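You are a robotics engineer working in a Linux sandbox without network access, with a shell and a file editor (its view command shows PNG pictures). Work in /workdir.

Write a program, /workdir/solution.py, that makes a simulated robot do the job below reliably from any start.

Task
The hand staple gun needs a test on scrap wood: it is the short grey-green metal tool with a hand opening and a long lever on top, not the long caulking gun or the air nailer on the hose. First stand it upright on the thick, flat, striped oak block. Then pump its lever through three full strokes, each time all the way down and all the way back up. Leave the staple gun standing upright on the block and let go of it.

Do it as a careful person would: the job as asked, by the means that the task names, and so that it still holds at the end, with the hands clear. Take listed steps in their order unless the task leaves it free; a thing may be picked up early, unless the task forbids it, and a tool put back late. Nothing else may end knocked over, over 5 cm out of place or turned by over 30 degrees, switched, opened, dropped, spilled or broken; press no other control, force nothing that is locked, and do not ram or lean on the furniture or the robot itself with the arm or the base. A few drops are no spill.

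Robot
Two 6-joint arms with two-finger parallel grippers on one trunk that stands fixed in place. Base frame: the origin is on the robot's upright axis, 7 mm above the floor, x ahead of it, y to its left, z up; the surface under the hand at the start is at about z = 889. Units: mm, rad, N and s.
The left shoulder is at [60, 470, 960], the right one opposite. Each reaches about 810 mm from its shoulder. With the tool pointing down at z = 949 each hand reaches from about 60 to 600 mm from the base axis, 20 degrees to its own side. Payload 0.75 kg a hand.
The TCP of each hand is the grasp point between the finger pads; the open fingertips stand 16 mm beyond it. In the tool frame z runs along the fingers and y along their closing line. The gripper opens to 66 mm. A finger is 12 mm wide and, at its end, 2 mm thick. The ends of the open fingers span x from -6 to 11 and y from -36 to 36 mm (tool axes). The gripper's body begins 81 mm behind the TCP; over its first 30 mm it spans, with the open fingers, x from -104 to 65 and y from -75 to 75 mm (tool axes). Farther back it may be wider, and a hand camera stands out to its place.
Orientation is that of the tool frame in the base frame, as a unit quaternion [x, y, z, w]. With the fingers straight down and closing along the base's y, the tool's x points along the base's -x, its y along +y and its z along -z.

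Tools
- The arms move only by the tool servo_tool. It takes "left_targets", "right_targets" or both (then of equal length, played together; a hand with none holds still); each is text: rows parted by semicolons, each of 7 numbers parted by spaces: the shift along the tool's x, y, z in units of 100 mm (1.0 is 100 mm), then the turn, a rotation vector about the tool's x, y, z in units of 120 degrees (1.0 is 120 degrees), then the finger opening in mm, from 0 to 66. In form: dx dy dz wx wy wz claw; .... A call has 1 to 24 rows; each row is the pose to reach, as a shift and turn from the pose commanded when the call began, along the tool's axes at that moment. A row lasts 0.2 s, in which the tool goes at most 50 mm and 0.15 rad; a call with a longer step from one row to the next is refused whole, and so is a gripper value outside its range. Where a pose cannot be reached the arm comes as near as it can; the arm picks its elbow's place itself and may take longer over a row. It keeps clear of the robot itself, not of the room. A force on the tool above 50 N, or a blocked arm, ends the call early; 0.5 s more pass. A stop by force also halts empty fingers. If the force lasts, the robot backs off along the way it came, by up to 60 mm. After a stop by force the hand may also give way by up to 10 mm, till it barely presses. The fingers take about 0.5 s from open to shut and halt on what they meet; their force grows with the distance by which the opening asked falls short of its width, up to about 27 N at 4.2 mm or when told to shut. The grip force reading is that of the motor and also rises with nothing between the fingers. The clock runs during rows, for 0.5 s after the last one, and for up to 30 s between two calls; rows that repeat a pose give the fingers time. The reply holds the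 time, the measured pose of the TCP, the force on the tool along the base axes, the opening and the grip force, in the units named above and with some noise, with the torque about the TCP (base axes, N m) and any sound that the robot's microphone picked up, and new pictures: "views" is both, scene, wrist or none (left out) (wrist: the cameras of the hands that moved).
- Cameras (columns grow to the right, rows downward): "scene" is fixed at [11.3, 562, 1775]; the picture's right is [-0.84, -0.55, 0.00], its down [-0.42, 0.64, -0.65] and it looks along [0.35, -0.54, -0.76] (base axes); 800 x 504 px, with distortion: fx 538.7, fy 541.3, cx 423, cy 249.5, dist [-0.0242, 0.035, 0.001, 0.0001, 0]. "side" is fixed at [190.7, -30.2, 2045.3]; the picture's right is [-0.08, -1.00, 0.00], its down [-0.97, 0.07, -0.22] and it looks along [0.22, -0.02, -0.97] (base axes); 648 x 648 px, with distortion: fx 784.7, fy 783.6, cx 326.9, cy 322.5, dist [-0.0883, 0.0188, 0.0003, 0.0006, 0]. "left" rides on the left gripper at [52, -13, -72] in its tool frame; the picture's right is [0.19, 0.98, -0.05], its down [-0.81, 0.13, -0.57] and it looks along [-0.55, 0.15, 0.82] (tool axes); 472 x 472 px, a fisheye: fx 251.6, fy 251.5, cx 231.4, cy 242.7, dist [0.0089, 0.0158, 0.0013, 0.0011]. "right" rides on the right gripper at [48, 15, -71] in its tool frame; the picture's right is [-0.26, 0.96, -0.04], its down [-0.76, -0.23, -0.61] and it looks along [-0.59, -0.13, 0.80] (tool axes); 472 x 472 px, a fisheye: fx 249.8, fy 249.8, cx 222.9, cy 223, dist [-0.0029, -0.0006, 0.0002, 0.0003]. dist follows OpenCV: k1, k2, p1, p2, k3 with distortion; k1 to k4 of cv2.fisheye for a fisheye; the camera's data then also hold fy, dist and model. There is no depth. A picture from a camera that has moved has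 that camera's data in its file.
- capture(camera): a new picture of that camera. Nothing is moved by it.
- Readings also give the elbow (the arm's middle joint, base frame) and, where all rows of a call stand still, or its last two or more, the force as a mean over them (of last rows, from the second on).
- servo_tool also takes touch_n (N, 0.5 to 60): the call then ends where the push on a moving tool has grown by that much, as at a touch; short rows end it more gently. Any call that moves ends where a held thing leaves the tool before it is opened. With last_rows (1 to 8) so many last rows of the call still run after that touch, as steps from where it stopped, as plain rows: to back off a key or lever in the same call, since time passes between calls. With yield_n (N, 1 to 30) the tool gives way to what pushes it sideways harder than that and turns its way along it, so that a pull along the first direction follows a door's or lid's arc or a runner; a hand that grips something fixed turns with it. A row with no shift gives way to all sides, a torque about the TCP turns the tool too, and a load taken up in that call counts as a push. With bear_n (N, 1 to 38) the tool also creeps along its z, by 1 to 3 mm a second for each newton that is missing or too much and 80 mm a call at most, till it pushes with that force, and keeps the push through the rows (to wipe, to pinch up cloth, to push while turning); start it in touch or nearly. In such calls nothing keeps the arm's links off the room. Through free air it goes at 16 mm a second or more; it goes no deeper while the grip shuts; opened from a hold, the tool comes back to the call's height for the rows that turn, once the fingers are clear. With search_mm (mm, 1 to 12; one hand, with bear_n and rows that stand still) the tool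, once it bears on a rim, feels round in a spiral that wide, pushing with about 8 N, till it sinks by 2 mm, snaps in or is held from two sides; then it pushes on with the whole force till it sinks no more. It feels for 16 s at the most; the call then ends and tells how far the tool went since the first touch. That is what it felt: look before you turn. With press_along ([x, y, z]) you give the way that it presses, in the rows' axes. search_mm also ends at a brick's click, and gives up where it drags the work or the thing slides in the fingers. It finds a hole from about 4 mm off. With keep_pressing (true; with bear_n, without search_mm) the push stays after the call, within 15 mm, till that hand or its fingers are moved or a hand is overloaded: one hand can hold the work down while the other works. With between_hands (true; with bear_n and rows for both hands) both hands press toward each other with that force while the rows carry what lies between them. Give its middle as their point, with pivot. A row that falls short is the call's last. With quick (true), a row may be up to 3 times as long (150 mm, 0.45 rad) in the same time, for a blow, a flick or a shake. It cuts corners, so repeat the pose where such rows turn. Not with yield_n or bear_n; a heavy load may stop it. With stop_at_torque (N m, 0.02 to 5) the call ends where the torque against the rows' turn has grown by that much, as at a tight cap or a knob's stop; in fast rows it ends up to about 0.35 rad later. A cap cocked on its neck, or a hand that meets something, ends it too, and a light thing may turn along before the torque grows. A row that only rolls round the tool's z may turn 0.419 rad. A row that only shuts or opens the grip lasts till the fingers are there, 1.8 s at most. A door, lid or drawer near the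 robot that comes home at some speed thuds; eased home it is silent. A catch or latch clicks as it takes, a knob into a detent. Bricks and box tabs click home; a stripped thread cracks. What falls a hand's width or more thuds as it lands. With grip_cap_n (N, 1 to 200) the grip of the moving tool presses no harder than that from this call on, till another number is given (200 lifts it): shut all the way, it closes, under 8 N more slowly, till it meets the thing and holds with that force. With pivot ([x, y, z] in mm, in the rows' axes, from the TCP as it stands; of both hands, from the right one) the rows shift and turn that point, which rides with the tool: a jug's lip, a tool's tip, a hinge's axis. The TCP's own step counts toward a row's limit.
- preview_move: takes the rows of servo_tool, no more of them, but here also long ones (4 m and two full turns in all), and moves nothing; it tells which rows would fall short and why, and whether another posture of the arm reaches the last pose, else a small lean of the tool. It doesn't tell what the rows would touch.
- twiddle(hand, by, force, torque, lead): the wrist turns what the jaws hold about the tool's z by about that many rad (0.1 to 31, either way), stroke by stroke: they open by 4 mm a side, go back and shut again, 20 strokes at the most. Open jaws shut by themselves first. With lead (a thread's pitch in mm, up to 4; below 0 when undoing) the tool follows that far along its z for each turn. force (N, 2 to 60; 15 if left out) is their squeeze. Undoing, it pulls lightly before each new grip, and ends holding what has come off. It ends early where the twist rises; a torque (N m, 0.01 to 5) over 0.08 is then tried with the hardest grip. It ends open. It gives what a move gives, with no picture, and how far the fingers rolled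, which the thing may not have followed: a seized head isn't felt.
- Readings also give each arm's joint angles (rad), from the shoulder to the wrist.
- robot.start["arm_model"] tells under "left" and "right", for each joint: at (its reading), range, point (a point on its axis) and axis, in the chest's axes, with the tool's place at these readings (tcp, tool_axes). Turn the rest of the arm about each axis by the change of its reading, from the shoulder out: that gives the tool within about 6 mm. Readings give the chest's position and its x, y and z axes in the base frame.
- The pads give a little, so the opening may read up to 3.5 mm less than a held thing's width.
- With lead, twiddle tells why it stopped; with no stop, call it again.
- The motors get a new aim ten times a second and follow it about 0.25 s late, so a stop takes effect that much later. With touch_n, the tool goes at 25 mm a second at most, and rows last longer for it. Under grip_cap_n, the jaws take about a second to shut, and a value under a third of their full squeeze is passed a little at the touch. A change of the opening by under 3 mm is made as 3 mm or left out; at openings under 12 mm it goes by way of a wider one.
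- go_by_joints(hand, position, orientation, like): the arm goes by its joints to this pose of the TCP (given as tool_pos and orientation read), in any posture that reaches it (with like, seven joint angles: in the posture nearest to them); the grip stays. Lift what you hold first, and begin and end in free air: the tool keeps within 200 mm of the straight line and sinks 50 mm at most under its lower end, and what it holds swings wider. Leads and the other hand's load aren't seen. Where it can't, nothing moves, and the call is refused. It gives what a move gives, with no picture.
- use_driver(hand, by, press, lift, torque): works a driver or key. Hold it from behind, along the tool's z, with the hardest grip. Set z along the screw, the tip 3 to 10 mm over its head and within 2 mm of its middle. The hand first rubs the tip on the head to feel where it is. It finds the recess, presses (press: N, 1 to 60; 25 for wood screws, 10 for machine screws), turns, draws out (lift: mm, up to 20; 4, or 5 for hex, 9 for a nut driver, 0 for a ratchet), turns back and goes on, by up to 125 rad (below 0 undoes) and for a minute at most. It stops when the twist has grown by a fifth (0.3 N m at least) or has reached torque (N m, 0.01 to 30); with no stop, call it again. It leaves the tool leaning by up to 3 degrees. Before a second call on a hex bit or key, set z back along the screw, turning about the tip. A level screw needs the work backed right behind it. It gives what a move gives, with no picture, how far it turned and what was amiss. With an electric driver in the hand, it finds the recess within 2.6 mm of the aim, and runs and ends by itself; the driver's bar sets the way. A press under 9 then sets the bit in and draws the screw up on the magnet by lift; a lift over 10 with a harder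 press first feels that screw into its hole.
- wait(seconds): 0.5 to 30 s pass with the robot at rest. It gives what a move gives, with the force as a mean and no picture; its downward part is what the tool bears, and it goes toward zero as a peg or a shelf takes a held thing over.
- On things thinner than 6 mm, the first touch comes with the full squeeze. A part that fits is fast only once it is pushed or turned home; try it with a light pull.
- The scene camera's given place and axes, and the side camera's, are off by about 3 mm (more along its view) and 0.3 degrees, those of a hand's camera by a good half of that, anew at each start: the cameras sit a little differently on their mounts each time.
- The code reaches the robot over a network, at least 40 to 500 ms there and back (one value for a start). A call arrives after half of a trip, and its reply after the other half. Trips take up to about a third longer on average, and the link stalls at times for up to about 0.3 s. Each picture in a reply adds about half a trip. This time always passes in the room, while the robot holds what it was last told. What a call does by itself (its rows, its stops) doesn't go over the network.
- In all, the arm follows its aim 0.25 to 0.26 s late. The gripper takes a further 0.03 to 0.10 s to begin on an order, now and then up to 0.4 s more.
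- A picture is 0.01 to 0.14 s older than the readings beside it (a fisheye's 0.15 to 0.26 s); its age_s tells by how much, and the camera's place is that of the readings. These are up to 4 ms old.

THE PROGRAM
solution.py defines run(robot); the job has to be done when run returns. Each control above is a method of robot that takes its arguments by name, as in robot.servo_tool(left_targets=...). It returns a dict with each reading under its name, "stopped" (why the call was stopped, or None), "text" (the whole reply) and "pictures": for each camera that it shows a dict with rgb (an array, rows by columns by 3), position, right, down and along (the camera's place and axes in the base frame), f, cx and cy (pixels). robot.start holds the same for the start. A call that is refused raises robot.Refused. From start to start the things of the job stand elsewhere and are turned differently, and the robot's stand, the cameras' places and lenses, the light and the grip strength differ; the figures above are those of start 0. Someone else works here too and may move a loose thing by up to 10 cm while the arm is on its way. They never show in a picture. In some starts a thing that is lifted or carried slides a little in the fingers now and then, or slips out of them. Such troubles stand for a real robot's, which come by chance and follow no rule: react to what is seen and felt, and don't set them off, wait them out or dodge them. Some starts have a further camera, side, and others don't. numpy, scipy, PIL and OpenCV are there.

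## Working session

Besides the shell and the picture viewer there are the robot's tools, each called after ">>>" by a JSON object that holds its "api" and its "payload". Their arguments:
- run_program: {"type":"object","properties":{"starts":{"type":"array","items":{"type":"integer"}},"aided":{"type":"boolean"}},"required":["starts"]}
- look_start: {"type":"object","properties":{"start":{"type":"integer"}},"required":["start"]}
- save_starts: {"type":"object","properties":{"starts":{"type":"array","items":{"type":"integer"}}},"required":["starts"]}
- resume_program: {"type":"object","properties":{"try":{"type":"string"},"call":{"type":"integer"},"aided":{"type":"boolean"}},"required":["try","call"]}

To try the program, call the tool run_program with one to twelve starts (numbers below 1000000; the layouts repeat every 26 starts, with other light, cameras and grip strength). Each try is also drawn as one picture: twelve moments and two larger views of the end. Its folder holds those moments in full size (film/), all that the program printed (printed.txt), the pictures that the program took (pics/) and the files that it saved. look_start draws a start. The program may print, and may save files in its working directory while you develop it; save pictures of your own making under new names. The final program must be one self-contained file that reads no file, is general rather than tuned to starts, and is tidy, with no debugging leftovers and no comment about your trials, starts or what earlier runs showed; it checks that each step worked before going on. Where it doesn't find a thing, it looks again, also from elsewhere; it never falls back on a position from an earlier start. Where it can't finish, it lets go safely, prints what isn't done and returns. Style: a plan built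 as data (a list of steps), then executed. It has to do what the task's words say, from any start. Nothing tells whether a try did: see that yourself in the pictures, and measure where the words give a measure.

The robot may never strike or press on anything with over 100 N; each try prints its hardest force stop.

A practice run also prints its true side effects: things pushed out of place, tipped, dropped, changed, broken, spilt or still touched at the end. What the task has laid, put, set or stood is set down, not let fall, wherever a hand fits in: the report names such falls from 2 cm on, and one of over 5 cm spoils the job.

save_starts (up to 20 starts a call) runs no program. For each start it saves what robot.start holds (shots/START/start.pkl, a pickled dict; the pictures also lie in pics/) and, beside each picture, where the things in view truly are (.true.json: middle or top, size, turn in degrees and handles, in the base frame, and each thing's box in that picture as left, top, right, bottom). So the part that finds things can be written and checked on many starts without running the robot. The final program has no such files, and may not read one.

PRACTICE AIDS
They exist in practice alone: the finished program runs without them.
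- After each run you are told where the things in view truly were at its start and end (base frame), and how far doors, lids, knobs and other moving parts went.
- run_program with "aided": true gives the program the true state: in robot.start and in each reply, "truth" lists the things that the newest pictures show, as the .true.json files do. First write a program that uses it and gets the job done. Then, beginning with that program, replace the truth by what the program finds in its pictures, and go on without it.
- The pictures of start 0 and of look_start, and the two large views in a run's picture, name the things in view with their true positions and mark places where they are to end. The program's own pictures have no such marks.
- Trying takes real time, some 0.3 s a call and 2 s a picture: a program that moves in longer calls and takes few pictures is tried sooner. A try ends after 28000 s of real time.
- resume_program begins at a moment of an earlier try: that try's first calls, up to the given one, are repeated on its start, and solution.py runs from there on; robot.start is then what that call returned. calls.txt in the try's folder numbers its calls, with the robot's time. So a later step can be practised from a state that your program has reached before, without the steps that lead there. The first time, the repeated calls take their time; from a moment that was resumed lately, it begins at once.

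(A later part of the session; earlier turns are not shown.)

```bash
cd /workdir && ls shots/15 shots/15/pics; cat > summ.py <<'E'
import pickle, json, glob, os, sys
import numpy as np
for s in sorted(int(x) for x in os.listdir('shots')):
    d=pickle.load(open(f'shots/{s}/start.pkl','rb'))
    th={}
    for f in glob.glob(f'shots/{s}/pics/*.true.json'):
        for t in json.load(open(f))['things']: th[t['name']]=t
    p=d['pictures']
    print(s, list(p.keys()), 'scene', np.round(p['scene']['position']), np.round(p['scene']['along'],2), p['scene']['rgb'].shape, p['scene']['f'], 'side', (np.round(p['side']['position']),p['side']['rgb'].shape) if 'side' in p else None)
    for n in ['staple gun','staple gun lever','oak worktop offcut']:
        if n in th:
            t=dict(th[n]); t.pop('box',None); t.pop('name'); print('    ',n,t)
E
python3 summ.py; python3 -c "
import pickle
d=pickle.load(open('/workdir/shots/0/start.pkl','rb'))
for k,v in d.items():
    if k!='pictures': print(k,':',v)
print({k:(v if k!='rgb' else v.shape) for k,v in d['pictures']['left'].items()})
"
```

```text
shots/15:
pics
start.pkl

shots/15/pics:
000_left.json
000_left.png
000_right.json
000_right.png
000_scene.json
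000_scene.png
000_side.json
000_side.png
0 ['scene', 'right', 'left', 'side'] scene [  11.  562. 1775.] [ 0.35 -0.54 -0.76] (504, 800, 3) 538.7 side (array([ 191.,  -30., 2045.]), (648, 648, 3))
     staple gun {'centre': [532.0, 109.0, 949.0], 'size': [184.0, 32.0, 121.0], 'yaw': -119.0, 'tilt': 0, 'foot_top_z': [889.0, 1010.0], 'handles': [[542.0, 125.0, 970.0]]}
     staple gun lever {'centre': [547.0, 134.0, 1030.0], 'handles': [[567.0, 171.0, 1049.0]], 'moves': 'turns', 'axis': [-0.87, 0.49, 0.0], 'pivot': [508.0, 66.0, 1004.0], 'now': -0.0, 'shut_open': [0.0, 24.0]}
     oak worktop offcut {'centre': [404.0, -225.0, 909.0], 'size': [274.0, 210.0, 40.0], 'yaw': 81.0, 'tilt': 0, 'foot_top_z': [889.0, 929.0]}
1 ['scene', 'right', 'left', 'side'] scene [1114.  407. 1718.] [-0.72 -0.34 -0.6 ] (504, 800, 3) 648.8 side (array([ 882.,  274., 2335.]), (648, 648, 3))
     staple gun {'centre': [521.0, 59.0, 942.0], 'size': [180.0, 31.0, 118.0], 'yaw': -42.0, 'tilt': 0, 'foot_top_z': [882.0, 1001.0], 'handles': [[508.0, 71.0, 962.0]]}
     staple gun lever {'centre': [500.0, 78.0, 1020.0], 'handles': [[469.0, 105.0, 1039.0]], 'moves': 'turns', 'axis': [-0.66, -0.75, 0.0], 'pivot': [558.0, 27.0, 996.0], 'now': -0.0, 'shut_open': [0.0, 24.0]}
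     oak worktop offcut {'centre': [548.0, -226.0, 902.0], 'size': [268.0, 206.0, 39.0], 'yaw': 4.0, 'tilt': 0, 'foot_top_z': [882.0, 921.0]}
2 ['scene', 'right', 'left', 'side'] scene [1026. -261. 1673.] [-0.65  0.22 -0.72] (504, 800, 3) 577.9 side (array([ 273.,  -30., 1947.]), (648, 648, 3))
     staple gun {'centre': [515.0, 303.0, 849.0], 'size': [162.0, 28.0, 107.0], 'yaw': -96.0, 'tilt': 0, 'foot_top_z': [795.0, 902.0], 'handles': [[517.0, 319.0, 867.0]]}
     staple gun lever {'centre': [518.0, 329.0, 920.0], 'handles': [[522.0, 366.0, 937.0]], 'moves': 'turns', 'axis': [-0.99, 0.11, 0.0], 'pivot': [511.0, 259.0, 898.0], 'now': -0.0, 'shut_open': [0.0, 24.0]}
     oak worktop offcut {'centre': [451.0, -31.0, 813.0], 'size': [241.0, 186.0, 35.0], 'yaw': 107.0, 'tilt': 0, 'foot_top_z': [795.0, 831.0]}
3 ['scene', 'right', 'left', 'side'] scene [ 928.  575. 1428.] [-0.54 -0.6  -0.59] (504, 800, 3) 634.1 side (array([ 604.,   15., 1811.]), (648, 648, 3))
     staple gun {'centre': [643.0, 203.0, 821.0], 'size': [165.0, 28.0, 108.0], 'yaw': 96.0, 'tilt': 0, 'foot_top_z': [767.0, 875.0], 'handles': [[644.0, 187.0, 839.0]]}
     staple gun lever {'centre': [645.0, 177.0, 893.0], 'handles': [[649.0, 140.0, 910.0]], 'moves': 'turns', 'axis': [0.99, 0.11, 0.0], 'pivot': [638.0, 248.0, 870.0], 'now': -0.0, 'shut_open': [0.0, 24.0]}
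     oak worktop offcut {'centre': [484.0, -78.0, 785.0], 'size': [245.0, 188.0, 36.0], 'yaw': 17.0, 'tilt': 0, 'foot_top_z': [767.0, 802.0]}
4 ['scene', 'right', 'left', 'side'] scene [ 912.  342. 1510.] [-0.58 -0.51 -0.63] (504, 800, 3) 659.3 side (array([ 628., -337., 1768.]), (648, 648, 3))
     staple gun {'centre': [566.0, 46.0, 858.0], 'size': [168.0, 29.0, 110.0], 'yaw': -48.0, 'tilt': 0, 'foot_top_z': [803.0, 913.0], 'handles': [[555.0, 59.0, 877.0]]}
     staple gun lever {'centre': [548.0, 66.0, 932.0], 'handles': [[523.0, 95.0, 949.0]], 'moves': 'turns', 'axis': [-0.75, -0.67, 0.0], 'pivot': [596.0, 12.0, 909.0], 'now': -0.0, 'shut_open': [0.0, 24.0]}
     oak worktop offcut {'centre': [526.0, -169.0, 821.0], 'size': [249.0, 192.0, 36.0], 'yaw': 84.0, 'tilt': 0, 'foot_top_z': [803.0, 840.0]}
5 ['scene', 'right', 'left', 'side'] scene [1210.  448. 1576.] [-0.81 -0.21 -0.55] (504, 800, 3) 579.2 side (array([ 753.,  265., 1980.]), (648, 648, 3))
     staple gun {'centre': [512.0, 160.0, 839.0], 'size': [164.0, 28.0, 108.0], 'yaw': 138.0, 'tilt': 0, 'foot_top_z': [785.0, 893.0], 'handles': [[524.0, 149.0, 858.0]]}
     staple gun lever {'centre': [531.0, 142.0, 911.0], 'handles': [[559.0, 117.0, 928.0]], 'moves': 'turns', 'axis': [0.67, 0.74, 0.0], 'pivot': [479.0, 190.0, 889.0], 'now': -0.0, 'shut_open': [0.0, 24.0]}
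     oak worktop offcut {'centre': [452.0, -217.0, 803.0], 'size': [244.0, 188.0, 36.0], 'yaw': 95.0, 'tilt': 0, 'foot_top_z': [785.0, 821.0]}
6 ['scene', 'right', 'left', 'side'] scene [ 185. -532. 1881.] [ 0.26  0.58 -0.77] (504, 800, 3) 589.1 side (array([ 581.,   27., 2062.]), (648, 648, 3))
     staple gun {'centre': [535.0, 210.0, 969.0], 'size': [171.0, 29.0, 112.0], 'yaw': 152.0, 'tilt': 0, 'foot_top_z': [913.0, 1026.0], 'handles': [[550.0, 202.0, 988.0]]}
     staple gun lever {'centre': [559.0, 197.0, 1044.0], 'handles': [[593.0, 179.0, 1062.0]], 'moves': 'turns', 'axis': [0.47, 0.88, 0.0], 'pivot': [494.0, 232.0, 1021.0], 'now': -0.0, 'shut_open': [0.0, 24.0]}
     oak worktop offcut {'centre': [436.0, -141.0, 932.0], 'size': [253.0, 195.0, 37.0], 'yaw': -100.0, 'tilt': 0, 'foot_top_z': [913.0, 950.0]}
7 ['scene', 'right', 'left', 'side'] scene [-124.  639. 1664.] [ 0.54 -0.63 -0.56] (504, 800, 3) 619.8 side (array([ 463.,  236., 2108.]), (648, 648, 3))
     staple gun {'centre': [470.0, 102.0, 1026.0], 'size': [186.0, 32.0, 123.0], 'yaw': 26.0, 'tilt': 0, 'foot_top_z': [965.0, 1088.0], 'handles': [[453.0, 94.0, 1047.0]]}
     staple gun lever {'centre': [444.0, 89.0, 1108.0], 'handles': [[405.0, 70.0, 1127.0]], 'moves': 'turns', 'axis': [0.43, -0.9, 0.0], 'pivot': [516.0, 123.0, 1082.0], 'now': -0.0, 'shut_open': [0.0, 24.0]}
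     oak worktop offcut {'centre': [440.0, -208.0, 985.0], 'size': [277.0, 213.0, 40.0], 'yaw': -120.0, 'tilt': 0, 'foot_top_z': [965.0, 1006.0]}
8 ['scene', 'right', 'left', 'side'] scene [ 373. -620. 1659.] [ 0.07  0.67 -0.74] (504, 800, 3) 499.9 side (array([ 595.,  -19., 1885.]), (648, 648, 3))
     staple gun {'centre': [575.0, 177.0, 879.0], 'size': [168.0, 29.0, 111.0], 'yaw': 133.0, 'tilt': 0, 'foot_top_z': [824.0, 934.0], 'handles': [[587.0, 165.0, 898.0]]}
     staple gun lever {'centre': [593.0, 158.0, 953.0], 'handles': [[619.0, 129.0, 970.0]], 'moves': 'turns', 'axis': [0.74, 0.68, 0.0], 'pivot': [544.0, 211.0, 930.0], 'now': -0.0, 'shut_open': [0.0, 24.0]}
     oak worktop offcut {'centre': [487.0, -166.0, 842.0], 'size': [250.0, 192.0, 37.0], 'yaw': -115.0, 'tilt': 0, 'foot_top_z': [824.0, 860.0]}
9 ['scene', 'right', 'left', 'side'] scene [ 835.  779. 1766.] [-0.37 -0.71 -0.6 ] (504, 800, 3) 679.3 side (array([ 557., -400., 2135.]), (648, 648, 3))
     staple gun {'centre': [698.0, 216.0, 1037.0], 'size': [188.0, 32.0, 123.0], 'yaw': -23.0, 'tilt': 0, 'foot_top_z': [975.0, 1098.0], 'handles': [[680.0, 223.0, 1057.0]]}
     staple gun lever {'centre': [671.0, 227.0, 1119.0], 'handles': [[631.0, 243.0, 1138.0]], 'moves': 'turns', 'axis': [-0.39, -0.92, 0.0], 'pivot': [745.0, 196.0, 1093.0], 'now': -0.0, 'shut_open': [0.0, 24.0]}
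     oak worktop offcut {'centre': [688.0, -214.0, 995.0], 'size': [279.0, 214.0, 41.0], 'yaw': 106.0, 'tilt': 0, 'foot_top_z': [975.0, 1016.0]}
10 ['scene', 'right', 'left', 'side'] scene [  51.  716. 1714.] [ 0.28 -0.7  -0.65] (504, 800, 3) 576.3 side (array([ 398.,  317., 2070.]), (648, 648, 3))
     staple gun {'centre': [467.0, 116.0, 982.0], 'size': [188.0, 32.0, 124.0], 'yaw': -32.0, 'tilt': 0, 'foot_top_z': [920.0, 1044.0], 'handles': [[451.0, 126.0, 1003.0]]}
     staple gun lever {'centre': [442.0, 132.0, 1064.0], 'handles': [[406.0, 155.0, 1083.0]], 'moves': 'turns', 'axis': [-0.53, -0.85, 0.0], 'pivot': [510.0, 89.0, 1038.0], 'now': -0.0, 'shut_open': [0.0, 24.0]}
     oak worktop offcut {'centre': [441.0, -256.0, 940.0], 'size': [279.0, 215.0, 41.0], 'yaw': -111.0, 'tilt': 0, 'foot_top_z': [920.0, 961.0]}
11 ['scene', 'right', 'left', 'side'] scene [ 789.  650. 2009.] [-0.28 -0.49 -0.83] (504, 800, 3) 665.9 side (array([ 546.,   46., 1894.]), (648, 648, 3))
     staple gun {'centre': [620.0, 208.0, 920.0], 'size': [163.0, 28.0, 107.0], 'yaw': 88.0, 'tilt': 0, 'foot_top_z': [866.0, 973.0], 'handles': [[620.0, 192.0, 938.0]]}
     staple gun lever {'centre': [620.0, 182.0, 991.0], 'handles': [[619.0, 145.0, 1008.0]], 'moves': 'turns', 'axis': [1.0, -0.03, 0.0], 'pivot': [621.0, 252.0, 968.0], 'now': -0.0, 'shut_open': [0.0, 24.0]}
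     oak worktop offcut {'centre': [503.0, -86.0, 884.0], 'size': [242.0, 186.0, 35.0], 'yaw': -94.0, 'tilt': 0, 'foot_top_z': [866.0, 901.0]}
12 ['scene', 'right', 'left', 'side'] scene [ 381. -609. 1813.] [ 0.06  0.63 -0.77] (504, 800, 3) 548.9 side (array([ 627.,  -24., 1979.]), (648, 648, 3))
     staple gun {'centre': [616.0, 242.0, 927.0], 'size': [183.0, 31.0, 120.0], 'yaw': 108.0, 'tilt': 0, 'foot_top_z': [867.0, 987.0], 'handles': [[622.0, 224.0, 947.0]]}
     staple gun lever {'centre': [625.0, 214.0, 1007.0], 'handles': [[638.0, 175.0, 1026.0]], 'moves': 'turns', 'axis': [0.95, 0.31, 0.0], 'pivot': [601.0, 289.0, 982.0], 'now': -0.0, 'shut_open': [0.0, 24.0]}
     oak worktop offcut {'centre': [483.0, -125.0, 887.0], 'size': [272.0, 209.0, 40.0], 'yaw': 53.0, 'tilt': 0, 'foot_top_z': [867.0, 907.0]}
13 ['scene', 'right', 'left', 'side'] scene [ 831. -516. 1911.] [-0.41  0.57 -0.72] (504, 800, 3) 527.7 side (array([ 260., -114., 2166.]), (648, 648, 3))
     staple gun {'centre': [490.0, 433.0, 1055.0], 'size': [184.0, 31.0, 121.0], 'yaw': 178.0, 'tilt': 0, 'foot_top_z': [994.0, 1115.0], 'handles': [[509.0, 432.0, 1075.0]]}
     staple gun lever {'centre': [519.0, 432.0, 1135.0], 'handles': [[561.0, 430.0, 1154.0]], 'moves': 'turns', 'axis': [0.04, 1.0, 0.0], 'pivot': [441.0, 435.0, 1110.0], 'now': -0.0, 'shut_open': [0.0, 24.0]}
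     oak worktop offcut {'centre': [449.0, -65.0, 1014.0], 'size': [273.0, 210.0, 40.0], 'yaw': 100.0, 'tilt': 0, 'foot_top_z': [994.0, 1034.0]}
14 ['scene', 'right', 'left', 'side'] scene [ 853. -321. 1613.] [-0.49  0.43 -0.76] (504, 800, 3) 516.1 side (array([ 742.,   92., 2178.]), (648, 648, 3))
     staple gun {'centre': [551.0, 302.0, 854.0], 'size': [169.0, 29.0, 111.0], 'yaw': 52.0, 'tilt': 0, 'foot_top_z': [799.0, 910.0], 'handles': [[540.0, 289.0, 873.0]]}
     staple gun lever {'centre': [535.0, 281.0, 928.0], 'handles': [[511.0, 251.0, 945.0]], 'moves': 'turns', 'axis': [0.79, -0.61, 0.0], 'pivot': [579.0, 338.0, 905.0], 'now': -0.0, 'shut_open': [0.0, 24.0]}
     oak worktop offcut {'centre': [448.0, -43.0, 817.0], 'size': [250.0, 193.0, 37.0], 'yaw': -66.0, 'tilt': 0, 'foot_top_z': [799.0, 836.0]}
15 ['scene', 'right', 'left', 'side'] scene [1066.   51. 2030.] [-0.64 -0.12 -0.76] (504, 800, 3) 608.9 side (array([ 438., -345., 2252.]), (648, 648, 3))
16 ['scene', 'right', 'left', 'side'] scene [ 415. -702. 1978.] [ 0.01  0.56 -0.83] (504, 800, 3) 532.5 side (array([ 718.,  115., 2203.]), (648, 648, 3))
     staple gun {'centre': [483.0, 6.0, 1058.0], 'size': [186.0, 32.0, 122.0], 'yaw': 44.0, 'tilt': 0, 'foot_top_z': [997.0, 1119.0], 'handles': [[469.0, -7.0, 1079.0]]}
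     staple gun lever {'centre': [462.0, -14.0, 1139.0], 'handles': [[431.0, -44.0, 1158.0]], 'moves': 'turns', 'axis': [0.69, -0.72, 0.0], 'pivot': [519.0, 41.0, 1114.0], 'now': -0.0, 'shut_open': [0.0, 24.0]}
     oak worktop offcut {'centre': [510.0, -358.0, 1017.0], 'size': [276.0, 213.0, 40.0], 'yaw': 7.0, 'tilt': 0, 'foot_top_z': [997.0, 1037.0]}
17 ['scene', 'right', 'left', 'side'] scene [ 923. -234. 1590.] [-0.58  0.33 -0.74] (504, 800, 3) 482.7 side (array([ 497.,  235., 1826.]), (648, 648, 3))
     staple gun {'centre': [505.0, 235.0, 834.0], 'size': [161.0, 28.0, 106.0], 'yaw': -57.0, 'tilt': 0, 'foot_top_z': [781.0, 886.0], 'handles': [[496.0, 248.0, 851.0]]}
     staple gun lever {'centre': [491.0, 256.0, 904.0], 'handles': [[471.0, 287.0, 920.0]], 'moves': 'turns', 'axis': [-0.84, -0.55, 0.0], 'pivot': [529.0, 198.0, 882.0], 'now': -0.0, 'shut_open': [0.0, 24.0]}
     oak worktop offcut {'centre': [501.0, -65.0, 798.0], 'size': [239.0, 184.0, 35.0], 'yaw': -95.0, 'tilt': 0, 'foot_top_z': [781.0, 816.0]}
18 ['scene', 'right', 'left', 'side'] scene [ 842.  603. 1742.] [-0.55 -0.58 -0.6 ] (504, 800, 3) 665.9 side (array([ 100., -212., 2067.]), (648, 648, 3))
     staple gun {'centre': [536.0, 127.0, 1020.0], 'size': [182.0, 31.0, 119.0], 'yaw': 130.0, 'tilt': 0, 'foot_top_z': [960.0, 1079.0], 'handles': [[548.0, 113.0, 1040.0]]}
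     staple gun lever {'centre': [554.0, 105.0, 1099.0], 'handles': [[581.0, 74.0, 1118.0]], 'moves': 'turns', 'axis': [0.77, 0.64, 0.0], 'pivot': [504.0, 165.0, 1074.0], 'now': -0.0, 'shut_open': [0.0, 24.0]}
     oak worktop offcut {'centre': [400.0, -225.0, 980.0], 'size': [270.0, 207.0, 39.0], 'yaw': 54.0, 'tilt': 0, 'foot_top_z': [960.0, 999.0]}
19 ['scene', 'right', 'left', 'side'] scene [ 574.  532. 1460.] [-0.28 -0.76 -0.59] (504, 800, 3) 652.8 side (array([ 552., -265., 1816.]), (648, 648, 3))
     staple gun {'centre': [538.0, 74.0, 862.0], 'size': [166.0, 29.0, 109.0], 'yaw': -11.0, 'tilt': 0, 'foot_top_z': [807.0, 917.0], 'handles': [[522.0, 77.0, 881.0]]}
     staple gun lever {'centre': [513.0, 79.0, 935.0], 'handles': [[475.0, 86.0, 952.0]], 'moves': 'turns', 'axis': [-0.2, -0.98, 0.0], 'pivot': [583.0, 65.0, 912.0], 'now': -0.0, 'shut_open': [0.0, 24.0]}
     oak worktop offcut {'centre': [448.0, -239.0, 825.0], 'size': [247.0, 190.0, 36.0], 'yaw': -105.0, 'tilt': 0, 'foot_top_z': [807.0, 844.0]}
20 ['scene', 'right', 'left', 'side'] scene [ 613. -605. 1929.] [-0.22  0.56 -0.8 ] (504, 800, 3) 517.9 side (array([ 146., -225., 2110.]), (648, 648, 3))
     staple gun {'centre': [542.0, 221.0, 1054.0], 'size': [186.0, 32.0, 122.0], 'yaw': 125.0, 'tilt': 0, 'foot_top_z': [993.0, 1116.0], 'handles': [[553.0, 206.0, 1075.0]]}
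     staple gun lever {'centre': [559.0, 197.0, 1136.0], 'handles': [[583.0, 162.0, 1155.0]], 'moves': 'turns', 'axis': [0.82, 0.58, 0.0], 'pivot': [513.0, 262.0, 1110.0], 'now': -0.0, 'shut_open': [0.0, 24.0]}
     oak worktop offcut {'centre': [470.0, -161.0, 1014.0], 'size': [276.0, 213.0, 40.0], 'yaw': 98.0, 'tilt': 0, 'foot_top_z': [993.0, 1034.0]}
21 ['scene', 'right', 'left', 'side'] scene [ 315. -564. 1817.] [ 0.11  0.67 -0.73] (504, 800, 3) 641.7 side (array([ 310.,  245., 1901.]), (648, 648, 3))
     staple gun {'centre': [493.0, 253.0, 933.0], 'size': [166.0, 28.0, 109.0], 'yaw': 2.0, 'tilt': 0, 'foot_top_z': [879.0, 988.0], 'handles': [[477.0, 252.0, 952.0]]}
     staple gun lever {'centre': [467.0, 252.0, 1006.0], 'handles': [[429.0, 251.0, 1023.0]], 'moves': 'turns', 'axis': [0.03, -1.0, 0.0], 'pivot': [538.0, 254.0, 983.0], 'now': -0.0, 'shut_open': [0.0, 24.0]}
     oak worktop offcut {'centre': [539.0, -41.0, 897.0], 'size': [246.0, 189.0, 36.0], 'yaw': 88.0, 'tilt': 0, 'foot_top_z': [879.0, 915.0]}
22 ['scene', 'right', 'left', 'side'] scene [1219.  346. 1607.] [-0.78 -0.29 -0.55] (504, 800, 3) 646.6 side (array([ 756.,  151., 2010.]), (648, 648, 3))
     staple gun {'centre': [653.0, 114.0, 928.0], 'size': [185.0, 32.0, 122.0], 'yaw': 78.0, 'tilt': 0, 'foot_top_z': [867.0, 989.0], 'handles': [[649.0, 96.0, 949.0]]}
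     staple gun lever {'centre': [647.0, 85.0, 1009.0], 'handles': [[639.0, 44.0, 1028.0]], 'moves': 'turns', 'axis': [0.98, -0.2, 0.0], 'pivot': [663.0, 163.0, 984.0], 'now': -0.0, 'shut_open': [0.0, 24.0]}
     oak worktop offcut {'centre': [501.0, -238.0, 887.0], 'size': [275.0, 211.0, 40.0], 'yaw': 98.0, 'tilt': 0, 'foot_top_z': [867.0, 908.0]}
23 ['scene', 'right', 'left', 'side'] scene [1133. -234. 1671.] [-0.72  0.17 -0.67] (504, 800, 3) 633.2 side (array([ 634.,    5., 1978.]), (648, 648, 3))
     staple gun {'centre': [644.0, 231.0, 924.0], 'size': [181.0, 31.0, 119.0], 'yaw': 92.0, 'tilt': 0, 'foot_top_z': [865.0, 984.0], 'handles': [[645.0, 213.0, 945.0]]}
     staple gun lever {'centre': [645.0, 202.0, 1004.0], 'handles': [[646.0, 161.0, 1022.0]], 'moves': 'turns', 'axis': [1.0, 0.03, 0.0], 'pivot': [643.0, 280.0, 979.0], 'now': -0.0, 'shut_open': [0.0, 24.0]}
     oak worktop offcut {'centre': [510.0, -197.0, 885.0], 'size': [269.0, 207.0, 39.0], 'yaw': -92.0, 'tilt': 0, 'foot_top_z': [865.0, 904.0]}
24 ['scene', 'right', 'left', 'side'] scene [-326.  652. 2027.] [ 0.52 -0.47 -0.71] (504, 800, 3) 659.3 side (array([ 649.,  -82., 2019.]), (648, 648, 3))
     staple gun {'centre': [406.0, 206.0, 976.0], 'size': [188.0, 32.0, 124.0], 'yaw': -129.0, 'tilt': 0, 'foot_top_z': [914.0, 1038.0], 'handles': [[417.0, 220.0, 997.0]]}
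     staple gun lever {'centre': [424.0, 228.0, 1059.0], 'handles': [[452.0, 262.0, 1078.0]], 'moves': 'turns', 'axis': [-0.77, 0.63, 0.0], 'pivot': [373.0, 166.0, 1033.0], 'now': -0.0, 'shut_open': [0.0, 24.0]}
     oak worktop offcut {'centre': [381.0, -158.0, 935.0], 'size': [280.0, 215.0, 41.0], 'yaw': 92.0, 'tilt': 0, 'foot_top_z': [914.0, 955.0]}
25 ['scene', 'right', 'left', 'side'] scene [ 985. -133. 1759.] [-0.62  0.07 -0.78] (504, 800, 3) 639.6 side (array([ 378., -180., 1967.]), (648, 648, 3))
     staple gun {'centre': [499.0, 169.0, 923.0], 'size': [181.0, 31.0, 119.0], 'yaw': -137.0, 'tilt': 0, 'foot_top_z': [864.0, 982.0], 'handles': [[512.0, 182.0, 943.0]]}
     staple gun lever {'centre': [520.0, 189.0, 1002.0], 'handles': [[550.0, 217.0, 1021.0]], 'moves': 'turns', 'axis': [-0.68, 0.74, 0.0], 'pivot': [463.0, 136.0, 977.0], 'now': -0.0, 'shut_open': [0.0, 24.0]}
     oak worktop offcut {'centre': [477.0, -163.0, 883.0], 'size': [269.0, 207.0, 39.0], 'yaw': 2.0, 'tilt': 0, 'foot_top_z': [864.0, 903.0]}
26 ['scene', 'right', 'left', 'side'] scene [ 824. -336. 1880.] [-0.43  0.32 -0.84] (504, 800, 3) 572.6 side (array([ 321.,  125., 2053.]), (648, 648, 3))
     staple gun {'centre': [532.0, 109.0, 949.0], 'size': [184.0, 32.0, 121.0], 'yaw': -119.0, 'tilt': 0, 'foot_top_z': [889.0, 1010.0], 'handles': [[542.0, 125.0, 970.0]]}
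     staple gun lever {'centre': [547.0, 134.0, 1030.0], 'handles': [[567.0, 171.0, 1049.0]], 'moves': 'turns', 'axis': [-0.87, 0.49, 0.0], 'pivot': [508.0, 66.0, 1004.0], 'now': -0.0, 'shut_open': [0.0, 24.0]}
     oak worktop offcut {'centre': [404.0, -225.0, 909.0], 'size': [274.0, 210.0, 40.0], 'yaw': 81.0, 'tilt': 0, 'foot_top_z': [889.0, 929.0]}
27 ['scene', 'right', 'left', 'side'] scene [ 444. -551. 1848.] [ 0.01  0.58 -0.81] (504, 800, 3) 483.9 side (array([ 574.,  208., 2058.]), (648, 648, 3))
     staple gun {'centre': [521.0, 59.0, 942.0], 'size': [180.0, 31.0, 118.0], 'yaw': -42.0, 'tilt': 0, 'foot_top_z': [882.0, 1001.0], 'handles': [[508.0, 71.0, 962.0]]}
     staple gun lever {'centre': [500.0, 78.0, 1020.0], 'handles': [[469.0, 105.0, 1039.0]], 'moves': 'turns', 'axis': [-0.66, -0.75, 0.0], 'pivot': [558.0, 27.0, 996.0], 'now': -0.0, 'shut_open': [0.0, 24.0]}
     oak worktop offcut {'centre': [548.0, -226.0, 902.0], 'size': [268.0, 206.0, 39.0], 'yaw': 4.0, 'tilt': 0, 'foot_top_z': [882.0, 921.0]}
28 ['scene', 'right', 'left', 'side'] scene [1009. -390. 1619.] [-0.67  0.34 -0.66] (504, 800, 3) 573.6 side (array([ 606.,   28., 1933.]), (648, 648, 3))
     staple gun {'centre': [515.0, 303.0, 849.0], 'size': [162.0, 28.0, 107.0], 'yaw': -96.0, 'tilt': 0, 'foot_top_z': [795.0, 902.0], 'handles': [[517.0, 319.0, 867.0]]}
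     staple gun lever {'centre': [518.0, 329.0, 920.0], 'handles': [[522.0, 366.0, 937.0]], 'moves': 'turns', 'axis': [-0.99, 0.11, 0.0], 'pivot': [511.0, 259.0, 898.0], 'now': -0.0, 'shut_open': [0.0, 24.0]}
     oak worktop offcut {'centre': [451.0, -31.0, 813.0], 'size': [241.0, 186.0, 35.0], 'yaw': 107.0, 'tilt': 0, 'foot_top_z': [795.0, 831.0]}
29 ['scene', 'right', 'left', 'side'] scene [ 940.  517. 1479.] [-0.55 -0.54 -0.64] (504, 800, 3) 605.7 side (array([ 166.,  120., 1768.]), (648, 648, 3))
     staple gun {'centre': [643.0, 203.0, 821.0], 'size': [165.0, 28.0, 108.0], 'yaw': 96.0, 'tilt': 0, 'foot_top_z': [767.0, 875.0], 'handles': [[644.0, 187.0, 839.0]]}
     staple gun lever {'centre': [645.0, 177.0, 893.0], 'handles': [[649.0, 140.0, 910.0]], 'moves': 'turns', 'axis': [0.99, 0.11, 0.0], 'pivot': [638.0, 248.0, 870.0], 'now': -0.0, 'shut_open': [0.0, 24.0]}
     oak worktop offcut {'centre': [484.0, -78.0, 785.0], 'size': [245.0, 188.0, 36.0], 'yaw': 17.0, 'tilt': 0, 'foot_top_z': [767.0, 802.0]}
30 ['scene', 'right', 'left', 'side'] scene [ 727.  287. 1673.] [-0.37 -0.43 -0.82] (504, 800, 3) 665.9 side (array([ 561., -283., 1798.]), (648, 648, 3))
     staple gun {'centre': [566.0, 46.0, 858.0], 'size': [168.0, 29.0, 110.0], 'yaw': -48.0, 'tilt': 0, 'foot_top_z': [803.0, 913.0], 'handles': [[555.0, 59.0, 877.0]]}
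     staple gun lever {'centre': [548.0, 66.0, 932.0], 'handles': [[523.0, 95.0, 949.0]], 'moves': 'turns', 'axis': [-0.75, -0.67, 0.0], 'pivot': [596.0, 12.0, 909.0], 'now': -0.0, 'shut_open': [0.0, 24.0]}
     oak worktop offcut {'centre': [526.0, -169.0, 821.0], 'size': [249.0, 192.0, 36.0], 'yaw': 84.0, 'tilt': 0, 'foot_top_z': [803.0, 840.0]}
31 ['scene', 'right', 'left', 'side'] scene [ 667.  329. 1685.] [-0.34 -0.44 -0.83] (504, 800, 3) 583.1 side (array([ 305., -517., 2093.]), (648, 648, 3))
     staple gun {'centre': [512.0, 160.0, 839.0], 'size': [164.0, 28.0, 108.0], 'yaw': 138.0, 'tilt': 0, 'foot_top_z': [785.0, 893.0], 'handles': [[524.0, 149.0, 858.0]]}
     staple gun lever {'centre': [531.0, 142.0, 911.0], 'handles': [[559.0, 117.0, 928.0]], 'moves': 'turns', 'axis': [0.67, 0.74, 0.0], 'pivot': [479.0, 190.0, 889.0], 'now': -0.0, 'shut_open': [0.0, 24.0]}
     oak worktop offcut {'centre': [452.0, -217.0, 803.0], 'size': [244.0, 188.0, 36.0], 'yaw': 95.0, 'tilt': 0, 'foot_top_z': [785.0, 821.0]}
32 ['scene', 'right', 'left', 'side'] scene [ 640. -805. 1571.] [-0.3   0.8  -0.52] (504, 800, 3) 591.7 side (array([ 783.,  138., 2263.]), (648, 648, 3))
     staple gun {'centre': [535.0, 210.0, 969.0], 'size': [171.0, 29.0, 112.0], 'yaw': 152.0, 'tilt': 0, 'foot_top_z': [913.0, 1026.0], 'handles': [[550.0, 202.0, 988.0]]}
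     staple gun lever {'centre': [559.0, 197.0, 1044.0], 'handles': [[593.0, 179.0, 1062.0]], 'moves': 'turns', 'axis': [0.47, 0.88, 0.0], 'pivot': [494.0, 232.0, 1021.0], 'now': -0.0, 'shut_open': [0.0, 24.0]}
     oak worktop offcut {'centre': [436.0, -141.0, 932.0], 'size': [253.0, 195.0, 37.0], 'yaw': -100.0, 'tilt': 0, 'foot_top_z': [913.0, 950.0]}
33 ['scene', 'right', 'left', 'side'] scene [1052. -264. 1804.] [-0.7   0.2  -0.69] (504, 800, 3) 570.8 side (array([ 648.,  141., 2092.]), (648, 648, 3))
     staple gun {'centre': [470.0, 102.0, 1026.0], 'size': [186.0, 32.0, 123.0], 'yaw': 26.0, 'tilt': 0, 'foot_top_z': [965.0, 1088.0], 'handles': [[453.0, 94.0, 1047.0]]}
     staple gun lever {'centre': [444.0, 89.0, 1108.0], 'handles': [[405.0, 70.0, 1127.0]], 'moves': 'turns', 'axis': [0.43, -0.9, 0.0], 'pivot': [516.0, 123.0, 1082.0], 'now': -0.0, 'shut_open': [0.0, 24.0]}
     oak worktop offcut {'centre': [440.0, -208.0, 985.0], 'size': [277.0, 213.0, 40.0], 'yaw': -120.0, 'tilt': 0, 'foot_top_z': [965.0, 1006.0]}
34 ['scene', 'right', 'left', 'side'] scene [ 894. -605. 1480.] [-0.5   0.63 -0.6 ] (504, 800, 3) 528.0 side (array([ 424., -107., 1896.]), (648, 648, 3))
     staple gun {'centre': [575.0, 177.0, 879.0], 'size': [168.0, 29.0, 111.0], 'yaw': 133.0, 'tilt': 0, 'foot_top_z': [824.0, 934.0], 'handles': [[587.0, 165.0, 898.0]]}
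     staple gun lever {'centre': [593.0, 158.0, 953.0], 'handles': [[619.0, 129.0, 970.0]], 'moves': 'turns', 'axis': [0.74, 0.68, 0.0], 'pivot': [544.0, 211.0, 930.0], 'now': -0.0, 'shut_open': [0.0, 24.0]}
     oak worktop offcut {'centre': [487.0, -166.0, 842.0], 'size': [250.0, 192.0, 37.0], 'yaw': -115.0, 'tilt': 0, 'foot_top_z': [824.0, 860.0]}
35 ['scene', 'right', 'left', 'side'] scene [ 902.  716. 1813.] [-0.42 -0.64 -0.64] (504, 800, 3) 659.3 side (array([ 678.,  -19., 2208.]), (648, 648, 3))
     staple gun {'centre': [698.0, 216.0, 1037.0], 'size': [188.0, 32.0, 123.0], 'yaw': -23.0, 'tilt': 0, 'foot_top_z': [975.0, 1098.0], 'handles': [[680.0, 223.0, 1057.0]]}
     staple gun lever {'centre': [671.0, 227.0, 1119.0], 'handles': [[631.0, 243.0, 1138.0]], 'moves': 'turns', 'axis': [-0.39, -0.92, 0.0], 'pivot': [745.0, 196.0, 1093.0], 'now': -0.0, 'shut_open': [0.0, 24.0]}
     oak worktop offcut {'centre': [688.0, -214.0, 995.0], 'size': [279.0, 214.0, 41.0], 'yaw': 106.0, 'tilt': 0, 'foot_top_z': [975.0, 1016.0]}
36 ['scene', 'right', 'left', 'side'] scene [1093.  302. 1725.] [-0.76 -0.28 -0.59] (504, 800, 3) 658.6 side (array([ 664.,   49., 2079.]), (648, 648, 3))
     staple gun {'centre': [467.0, 116.0, 982.0], 'size': [188.0, 32.0, 124.0], 'yaw': -32.0, 'tilt': 0, 'foot_top_z': [920.0, 1044.0], 'handles': [[451.0, 126.0, 1003.0]]}
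     staple gun lever {'centre': [442.0, 132.0, 1064.0], 'handles': [[406.0, 155.0, 1083.0]], 'moves': 'turns', 'axis': [-0.53, -0.85, 0.0], 'pivot': [510.0, 89.0, 1038.0], 'now': -0.0, 'shut_open': [0.0, 24.0]}
     oak worktop offcut {'centre': [441.0, -256.0, 940.0], 'size': [279.0, 215.0, 41.0], 'yaw': -111.0, 'tilt': 0, 'foot_top_z': [920.0, 961.0]}
37 ['scene', 'right', 'left', 'side'] scene [ 533.  566. 1667.] [-0.1  -0.62 -0.78] (504, 800, 3) 589.5 side (array([ 598.,  -34., 1956.]), (648, 648, 3))
     staple gun {'centre': [620.0, 208.0, 920.0], 'size': [163.0, 28.0, 107.0], 'yaw': 88.0, 'tilt': 0, 'foot_top_z': [866.0, 973.0], 'handles': [[620.0, 192.0, 938.0]]}
     staple gun lever {'centre': [620.0, 182.0, 991.0], 'handles': [[619.0, 145.0, 1008.0]], 'moves': 'turns', 'axis': [1.0, -0.03, 0.0], 'pivot': [621.0, 252.0, 968.0], 'now': -0.0, 'shut_open': [0.0, 24.0]}
     oak worktop offcut {'centre': [503.0, -86.0, 884.0], 'size': [242.0, 186.0, 35.0], 'yaw': -94.0, 'tilt': 0, 'foot_top_z': [866.0, 901.0]}
38 ['scene', 'right', 'left', 'side'] scene [ 997.  472. 1552.] [-0.59 -0.54 -0.6 ] (504, 800, 3) 617.3 side (array([ 662.,   40., 1965.]), (648, 648, 3))
     staple gun {'centre': [616.0, 242.0, 927.0], 'size': [183.0, 31.0, 120.0], 'yaw': 108.0, 'tilt': 0, 'foot_top_z': [867.0, 987.0], 'handles': [[622.0, 224.0, 947.0]]}
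     staple gun lever {'centre': [625.0, 214.0, 1007.0], 'handles': [[638.0, 175.0, 1026.0]], 'moves': 'turns', 'axis': [0.95, 0.31, 0.0], 'pivot': [601.0, 289.0, 982.0], 'now': -0.0, 'shut_open': [0.0, 24.0]}
     oak worktop offcut {'centre': [483.0, -125.0, 887.0], 'size': [272.0, 209.0, 40.0], 'yaw': 53.0, 'tilt': 0, 'foot_top_z': [867.0, 907.0]}
41 ['scene', 'right', 'left', 'side'] scene [1145. -781. 2190.] [-0.5   0.42 -0.76] (504, 800, 3) 609.3 side (array([ 123.,   38., 2248.]), (648, 648, 3))
stopped : None
text : time_s: 0.0
left_tool_pos: [300.0, 469.6, 1157.6]
left_orientation: [0.0, 1.0, 0.002, -0.003]
left_wrist_force: [-0.3, 0.4, -0.9]
left_torque: [-0.05, 0.0, 0.01]
left_opening: 66.1
left_grip_force: 0.0
left_joint angles: [0.003, -0.339, 0.0, 1.588, -0.003, 1.899, 0.002]
left_elbow: [17.0, 470.0, 1262.9]
right_tool_pos: [299.8, -469.7, 1157.9]
right_orientation: [0.002, 1.0, 0.001, -0.003]
right_wrist_force: [-0.2, -0.1, -1.0]
right_torque: [-0.02, 0.01, 0.03]
right_opening: 66.1
right_grip_force: 0.1
right_joint angles: [0.0, -0.339, 0.0, 1.587, 0.002, 1.901, 0.003]
right_elbow: [16.9, -470.0, 1263.0]
chest position: [-0.0, -0.0, 960.1]
chest axes: [[1.0, 0.0, 0.0], [0.0, 1.0, 0.0], [0.0, 0.0, 1.0]]
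time_s : 0.0
left_tool_pos : [300.0, 469.6, 1157.6]
left_orientation : [0.0, 1.0, 0.002, -0.003]
left_wrist_force : [-0.3, 0.4, -0.9]
left_torque : [-0.05, 0.0, 0.01]
left_opening : 66.1
left_grip_force : 0.0
left_joint angles : [0.003, -0.339, 0.0, 1.588, -0.003, 1.899, 0.002]
left_elbow : [17.0, 470.0, 1262.9]
right_tool_pos : [299.8, -469.7, 1157.9]
right_orientation : [0.002, 1.0, 0.001, -0.003]
right_wrist_force : [-0.2, -0.1, -1.0]
right_torque : [-0.02, 0.01, 0.03]
right_opening : 66.1
right_grip_force : 0.1
right_joint angles : [0.0, -0.339, 0.0, 1.587, 0.002, 1.901, 0.003]
right_elbow : [16.9, -470.0, 1263.0]
chest position : [-0.0, -0.0, 960.1]
chest axes : [[1.0, 0.0, 0.0], [0.0, 1.0, 0.0], [0.0, 0.0, 1.0]]
arm_model : {'left': {'at': [0.00314, -0.33807, 0.0, 1.58877, -0.00297, 1.89962, 0.00122], 'range': [[-3.05433, 3.05433], [-1.81514, 1.22173], [0.0, 0.0], [0.03491, 3.10669], [-3.05433, 3.05433], [-1.8326, 2.19911], [-3.05433, 3.05433]], 'point': [[60.0, 470.0, -48.1], [60.0, 470.0, 0.0], [60.0, 470.0, 0.0], [16.7, 470.1, 302.8], [206.5, 469.5, 365.7], [301.4, 469.2, 397.2], [300.5, 469.5, 292.5]], 'axis': [[0.0, 0.0, -1.0], [0.0031, 1.0, 0.0], [0.0, 0.0, 0.0], [0.0031, 1.0, 0.0], [-0.9492, 0.003, -0.3147], [0.0022, 1.0, 0.0027], [0.0086, -0.0028, 1.0]], 'slides': [False, False, False, False, False, False, False], 'tcp': [299.8, 469.8, 197.5], 'tool_axes': [[-1.0, 0.0002, 0.0078], [0.0002, 1.0, 0.0028], [-0.0078, 0.0028, -1.0]]}, 'right': {'at': [-0.00035, -0.33772, 0.0, 1.58703, 0.00157, 1.90014, 0.00262], 'range': [[-3.05433, 3.05433], [-1.81514, 1.22173], [0.0, 0.0], [0.03491, 3.10669], [-3.05433, 3.05433], [-1.8326, 2.19911], [-3.05433, 3.05433]], 'point': [[60.0, -470.0, -48.0], [60.0, -470.0, 0.0], [60.0, -470.0, 0.0], [16.8, -470.0, 302.8], [206.5, -470.1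, 366.0], [301.4, -470.1, 397.6], [300.6, -469.9, 292.8]], 'axis': [[0.0, 0.0, 1.0], [0.0004, 1.0, 0.0], [0.0, 0.0, 0.0], [0.0004, 1.0, 0.0], [0.9488, -0.0004, 0.316], [-0.0001, 1.0, 0.0016], [-0.0078, 0.0016, -1.0]], 'slides': [False, False, False, False, False, False, False], 'tcp': [299.9, -469.8, 197.8], 'tool_axes': [[-1.0, 0.0033, 0.007], [0.0033, 1.0, 0.0015], [-0.007, 0.0016, -1.0]]}}
{'position': array([ 248.6,  455.8, 1229. ]), 'right': array([-0.1862,  0.9811,  0.0528]), 'down': array([0.8149, 0.1241, 0.5663]), 'along': array([ 0.549 ,  0.1485, -0.8225]), 'f': 251.6, 'cx': 231.4, 'cy': 242.7, 'fy': 251.5, 'dist': array([0.0089, 0.0158, 0.0013, 0.0011]), 'model': 'fisheye', 'age_s': 0.214, 'rgb': (472, 472, 3)}
```

```bash
cd /workdir && mkdir -p v && cat > mont.py <<'E'
import cv2, sys, numpy as np
def mont(files, cols, out, scale=1.0, labels=None):
    ims=[cv2.imread(f) if isinstance(f,str) else f for f in files]
    ims=[cv2.resize(i,None,fx=scale,fy=scale,interpolation=cv2.INTER_AREA if scale<1 else cv2.INTER_CUBIC) for i in ims]
    h=max(i.shape[0] for i in ims); w=max(i.shape[1] for i in ims)
    rows=(len(ims)+cols-1)//cols
    M=np.zeros((rows*h,cols*w,3),np.uint8)
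    for k,i in enumerate(ims):
        r,c=divmod(k,cols); M[r*h:r*h+i.shape[0],c*w:c*w+i.shape[1]]=i
        if labels: cv2.putText(M,str(labels[k]),(c*w+4,r*h+18),0,0.6,(0,255,255),2)
    cv2.imwrite(out,M)
if __name__=='__main__':
    for j in range(0,26,6):
        ss=list(range(j,min(j+6,26)))
        mont([f'shots/{s}/pics/000_scene.png' for s in ss],2,f'v/scene{j}.png',1.0,ss)
        mont([f'shots/{s}/pics/000_side.png' for s in ss],3,f'v/side{j}.png',0.9,ss)
E
python3 mont.py
```

```text
(no output)
```

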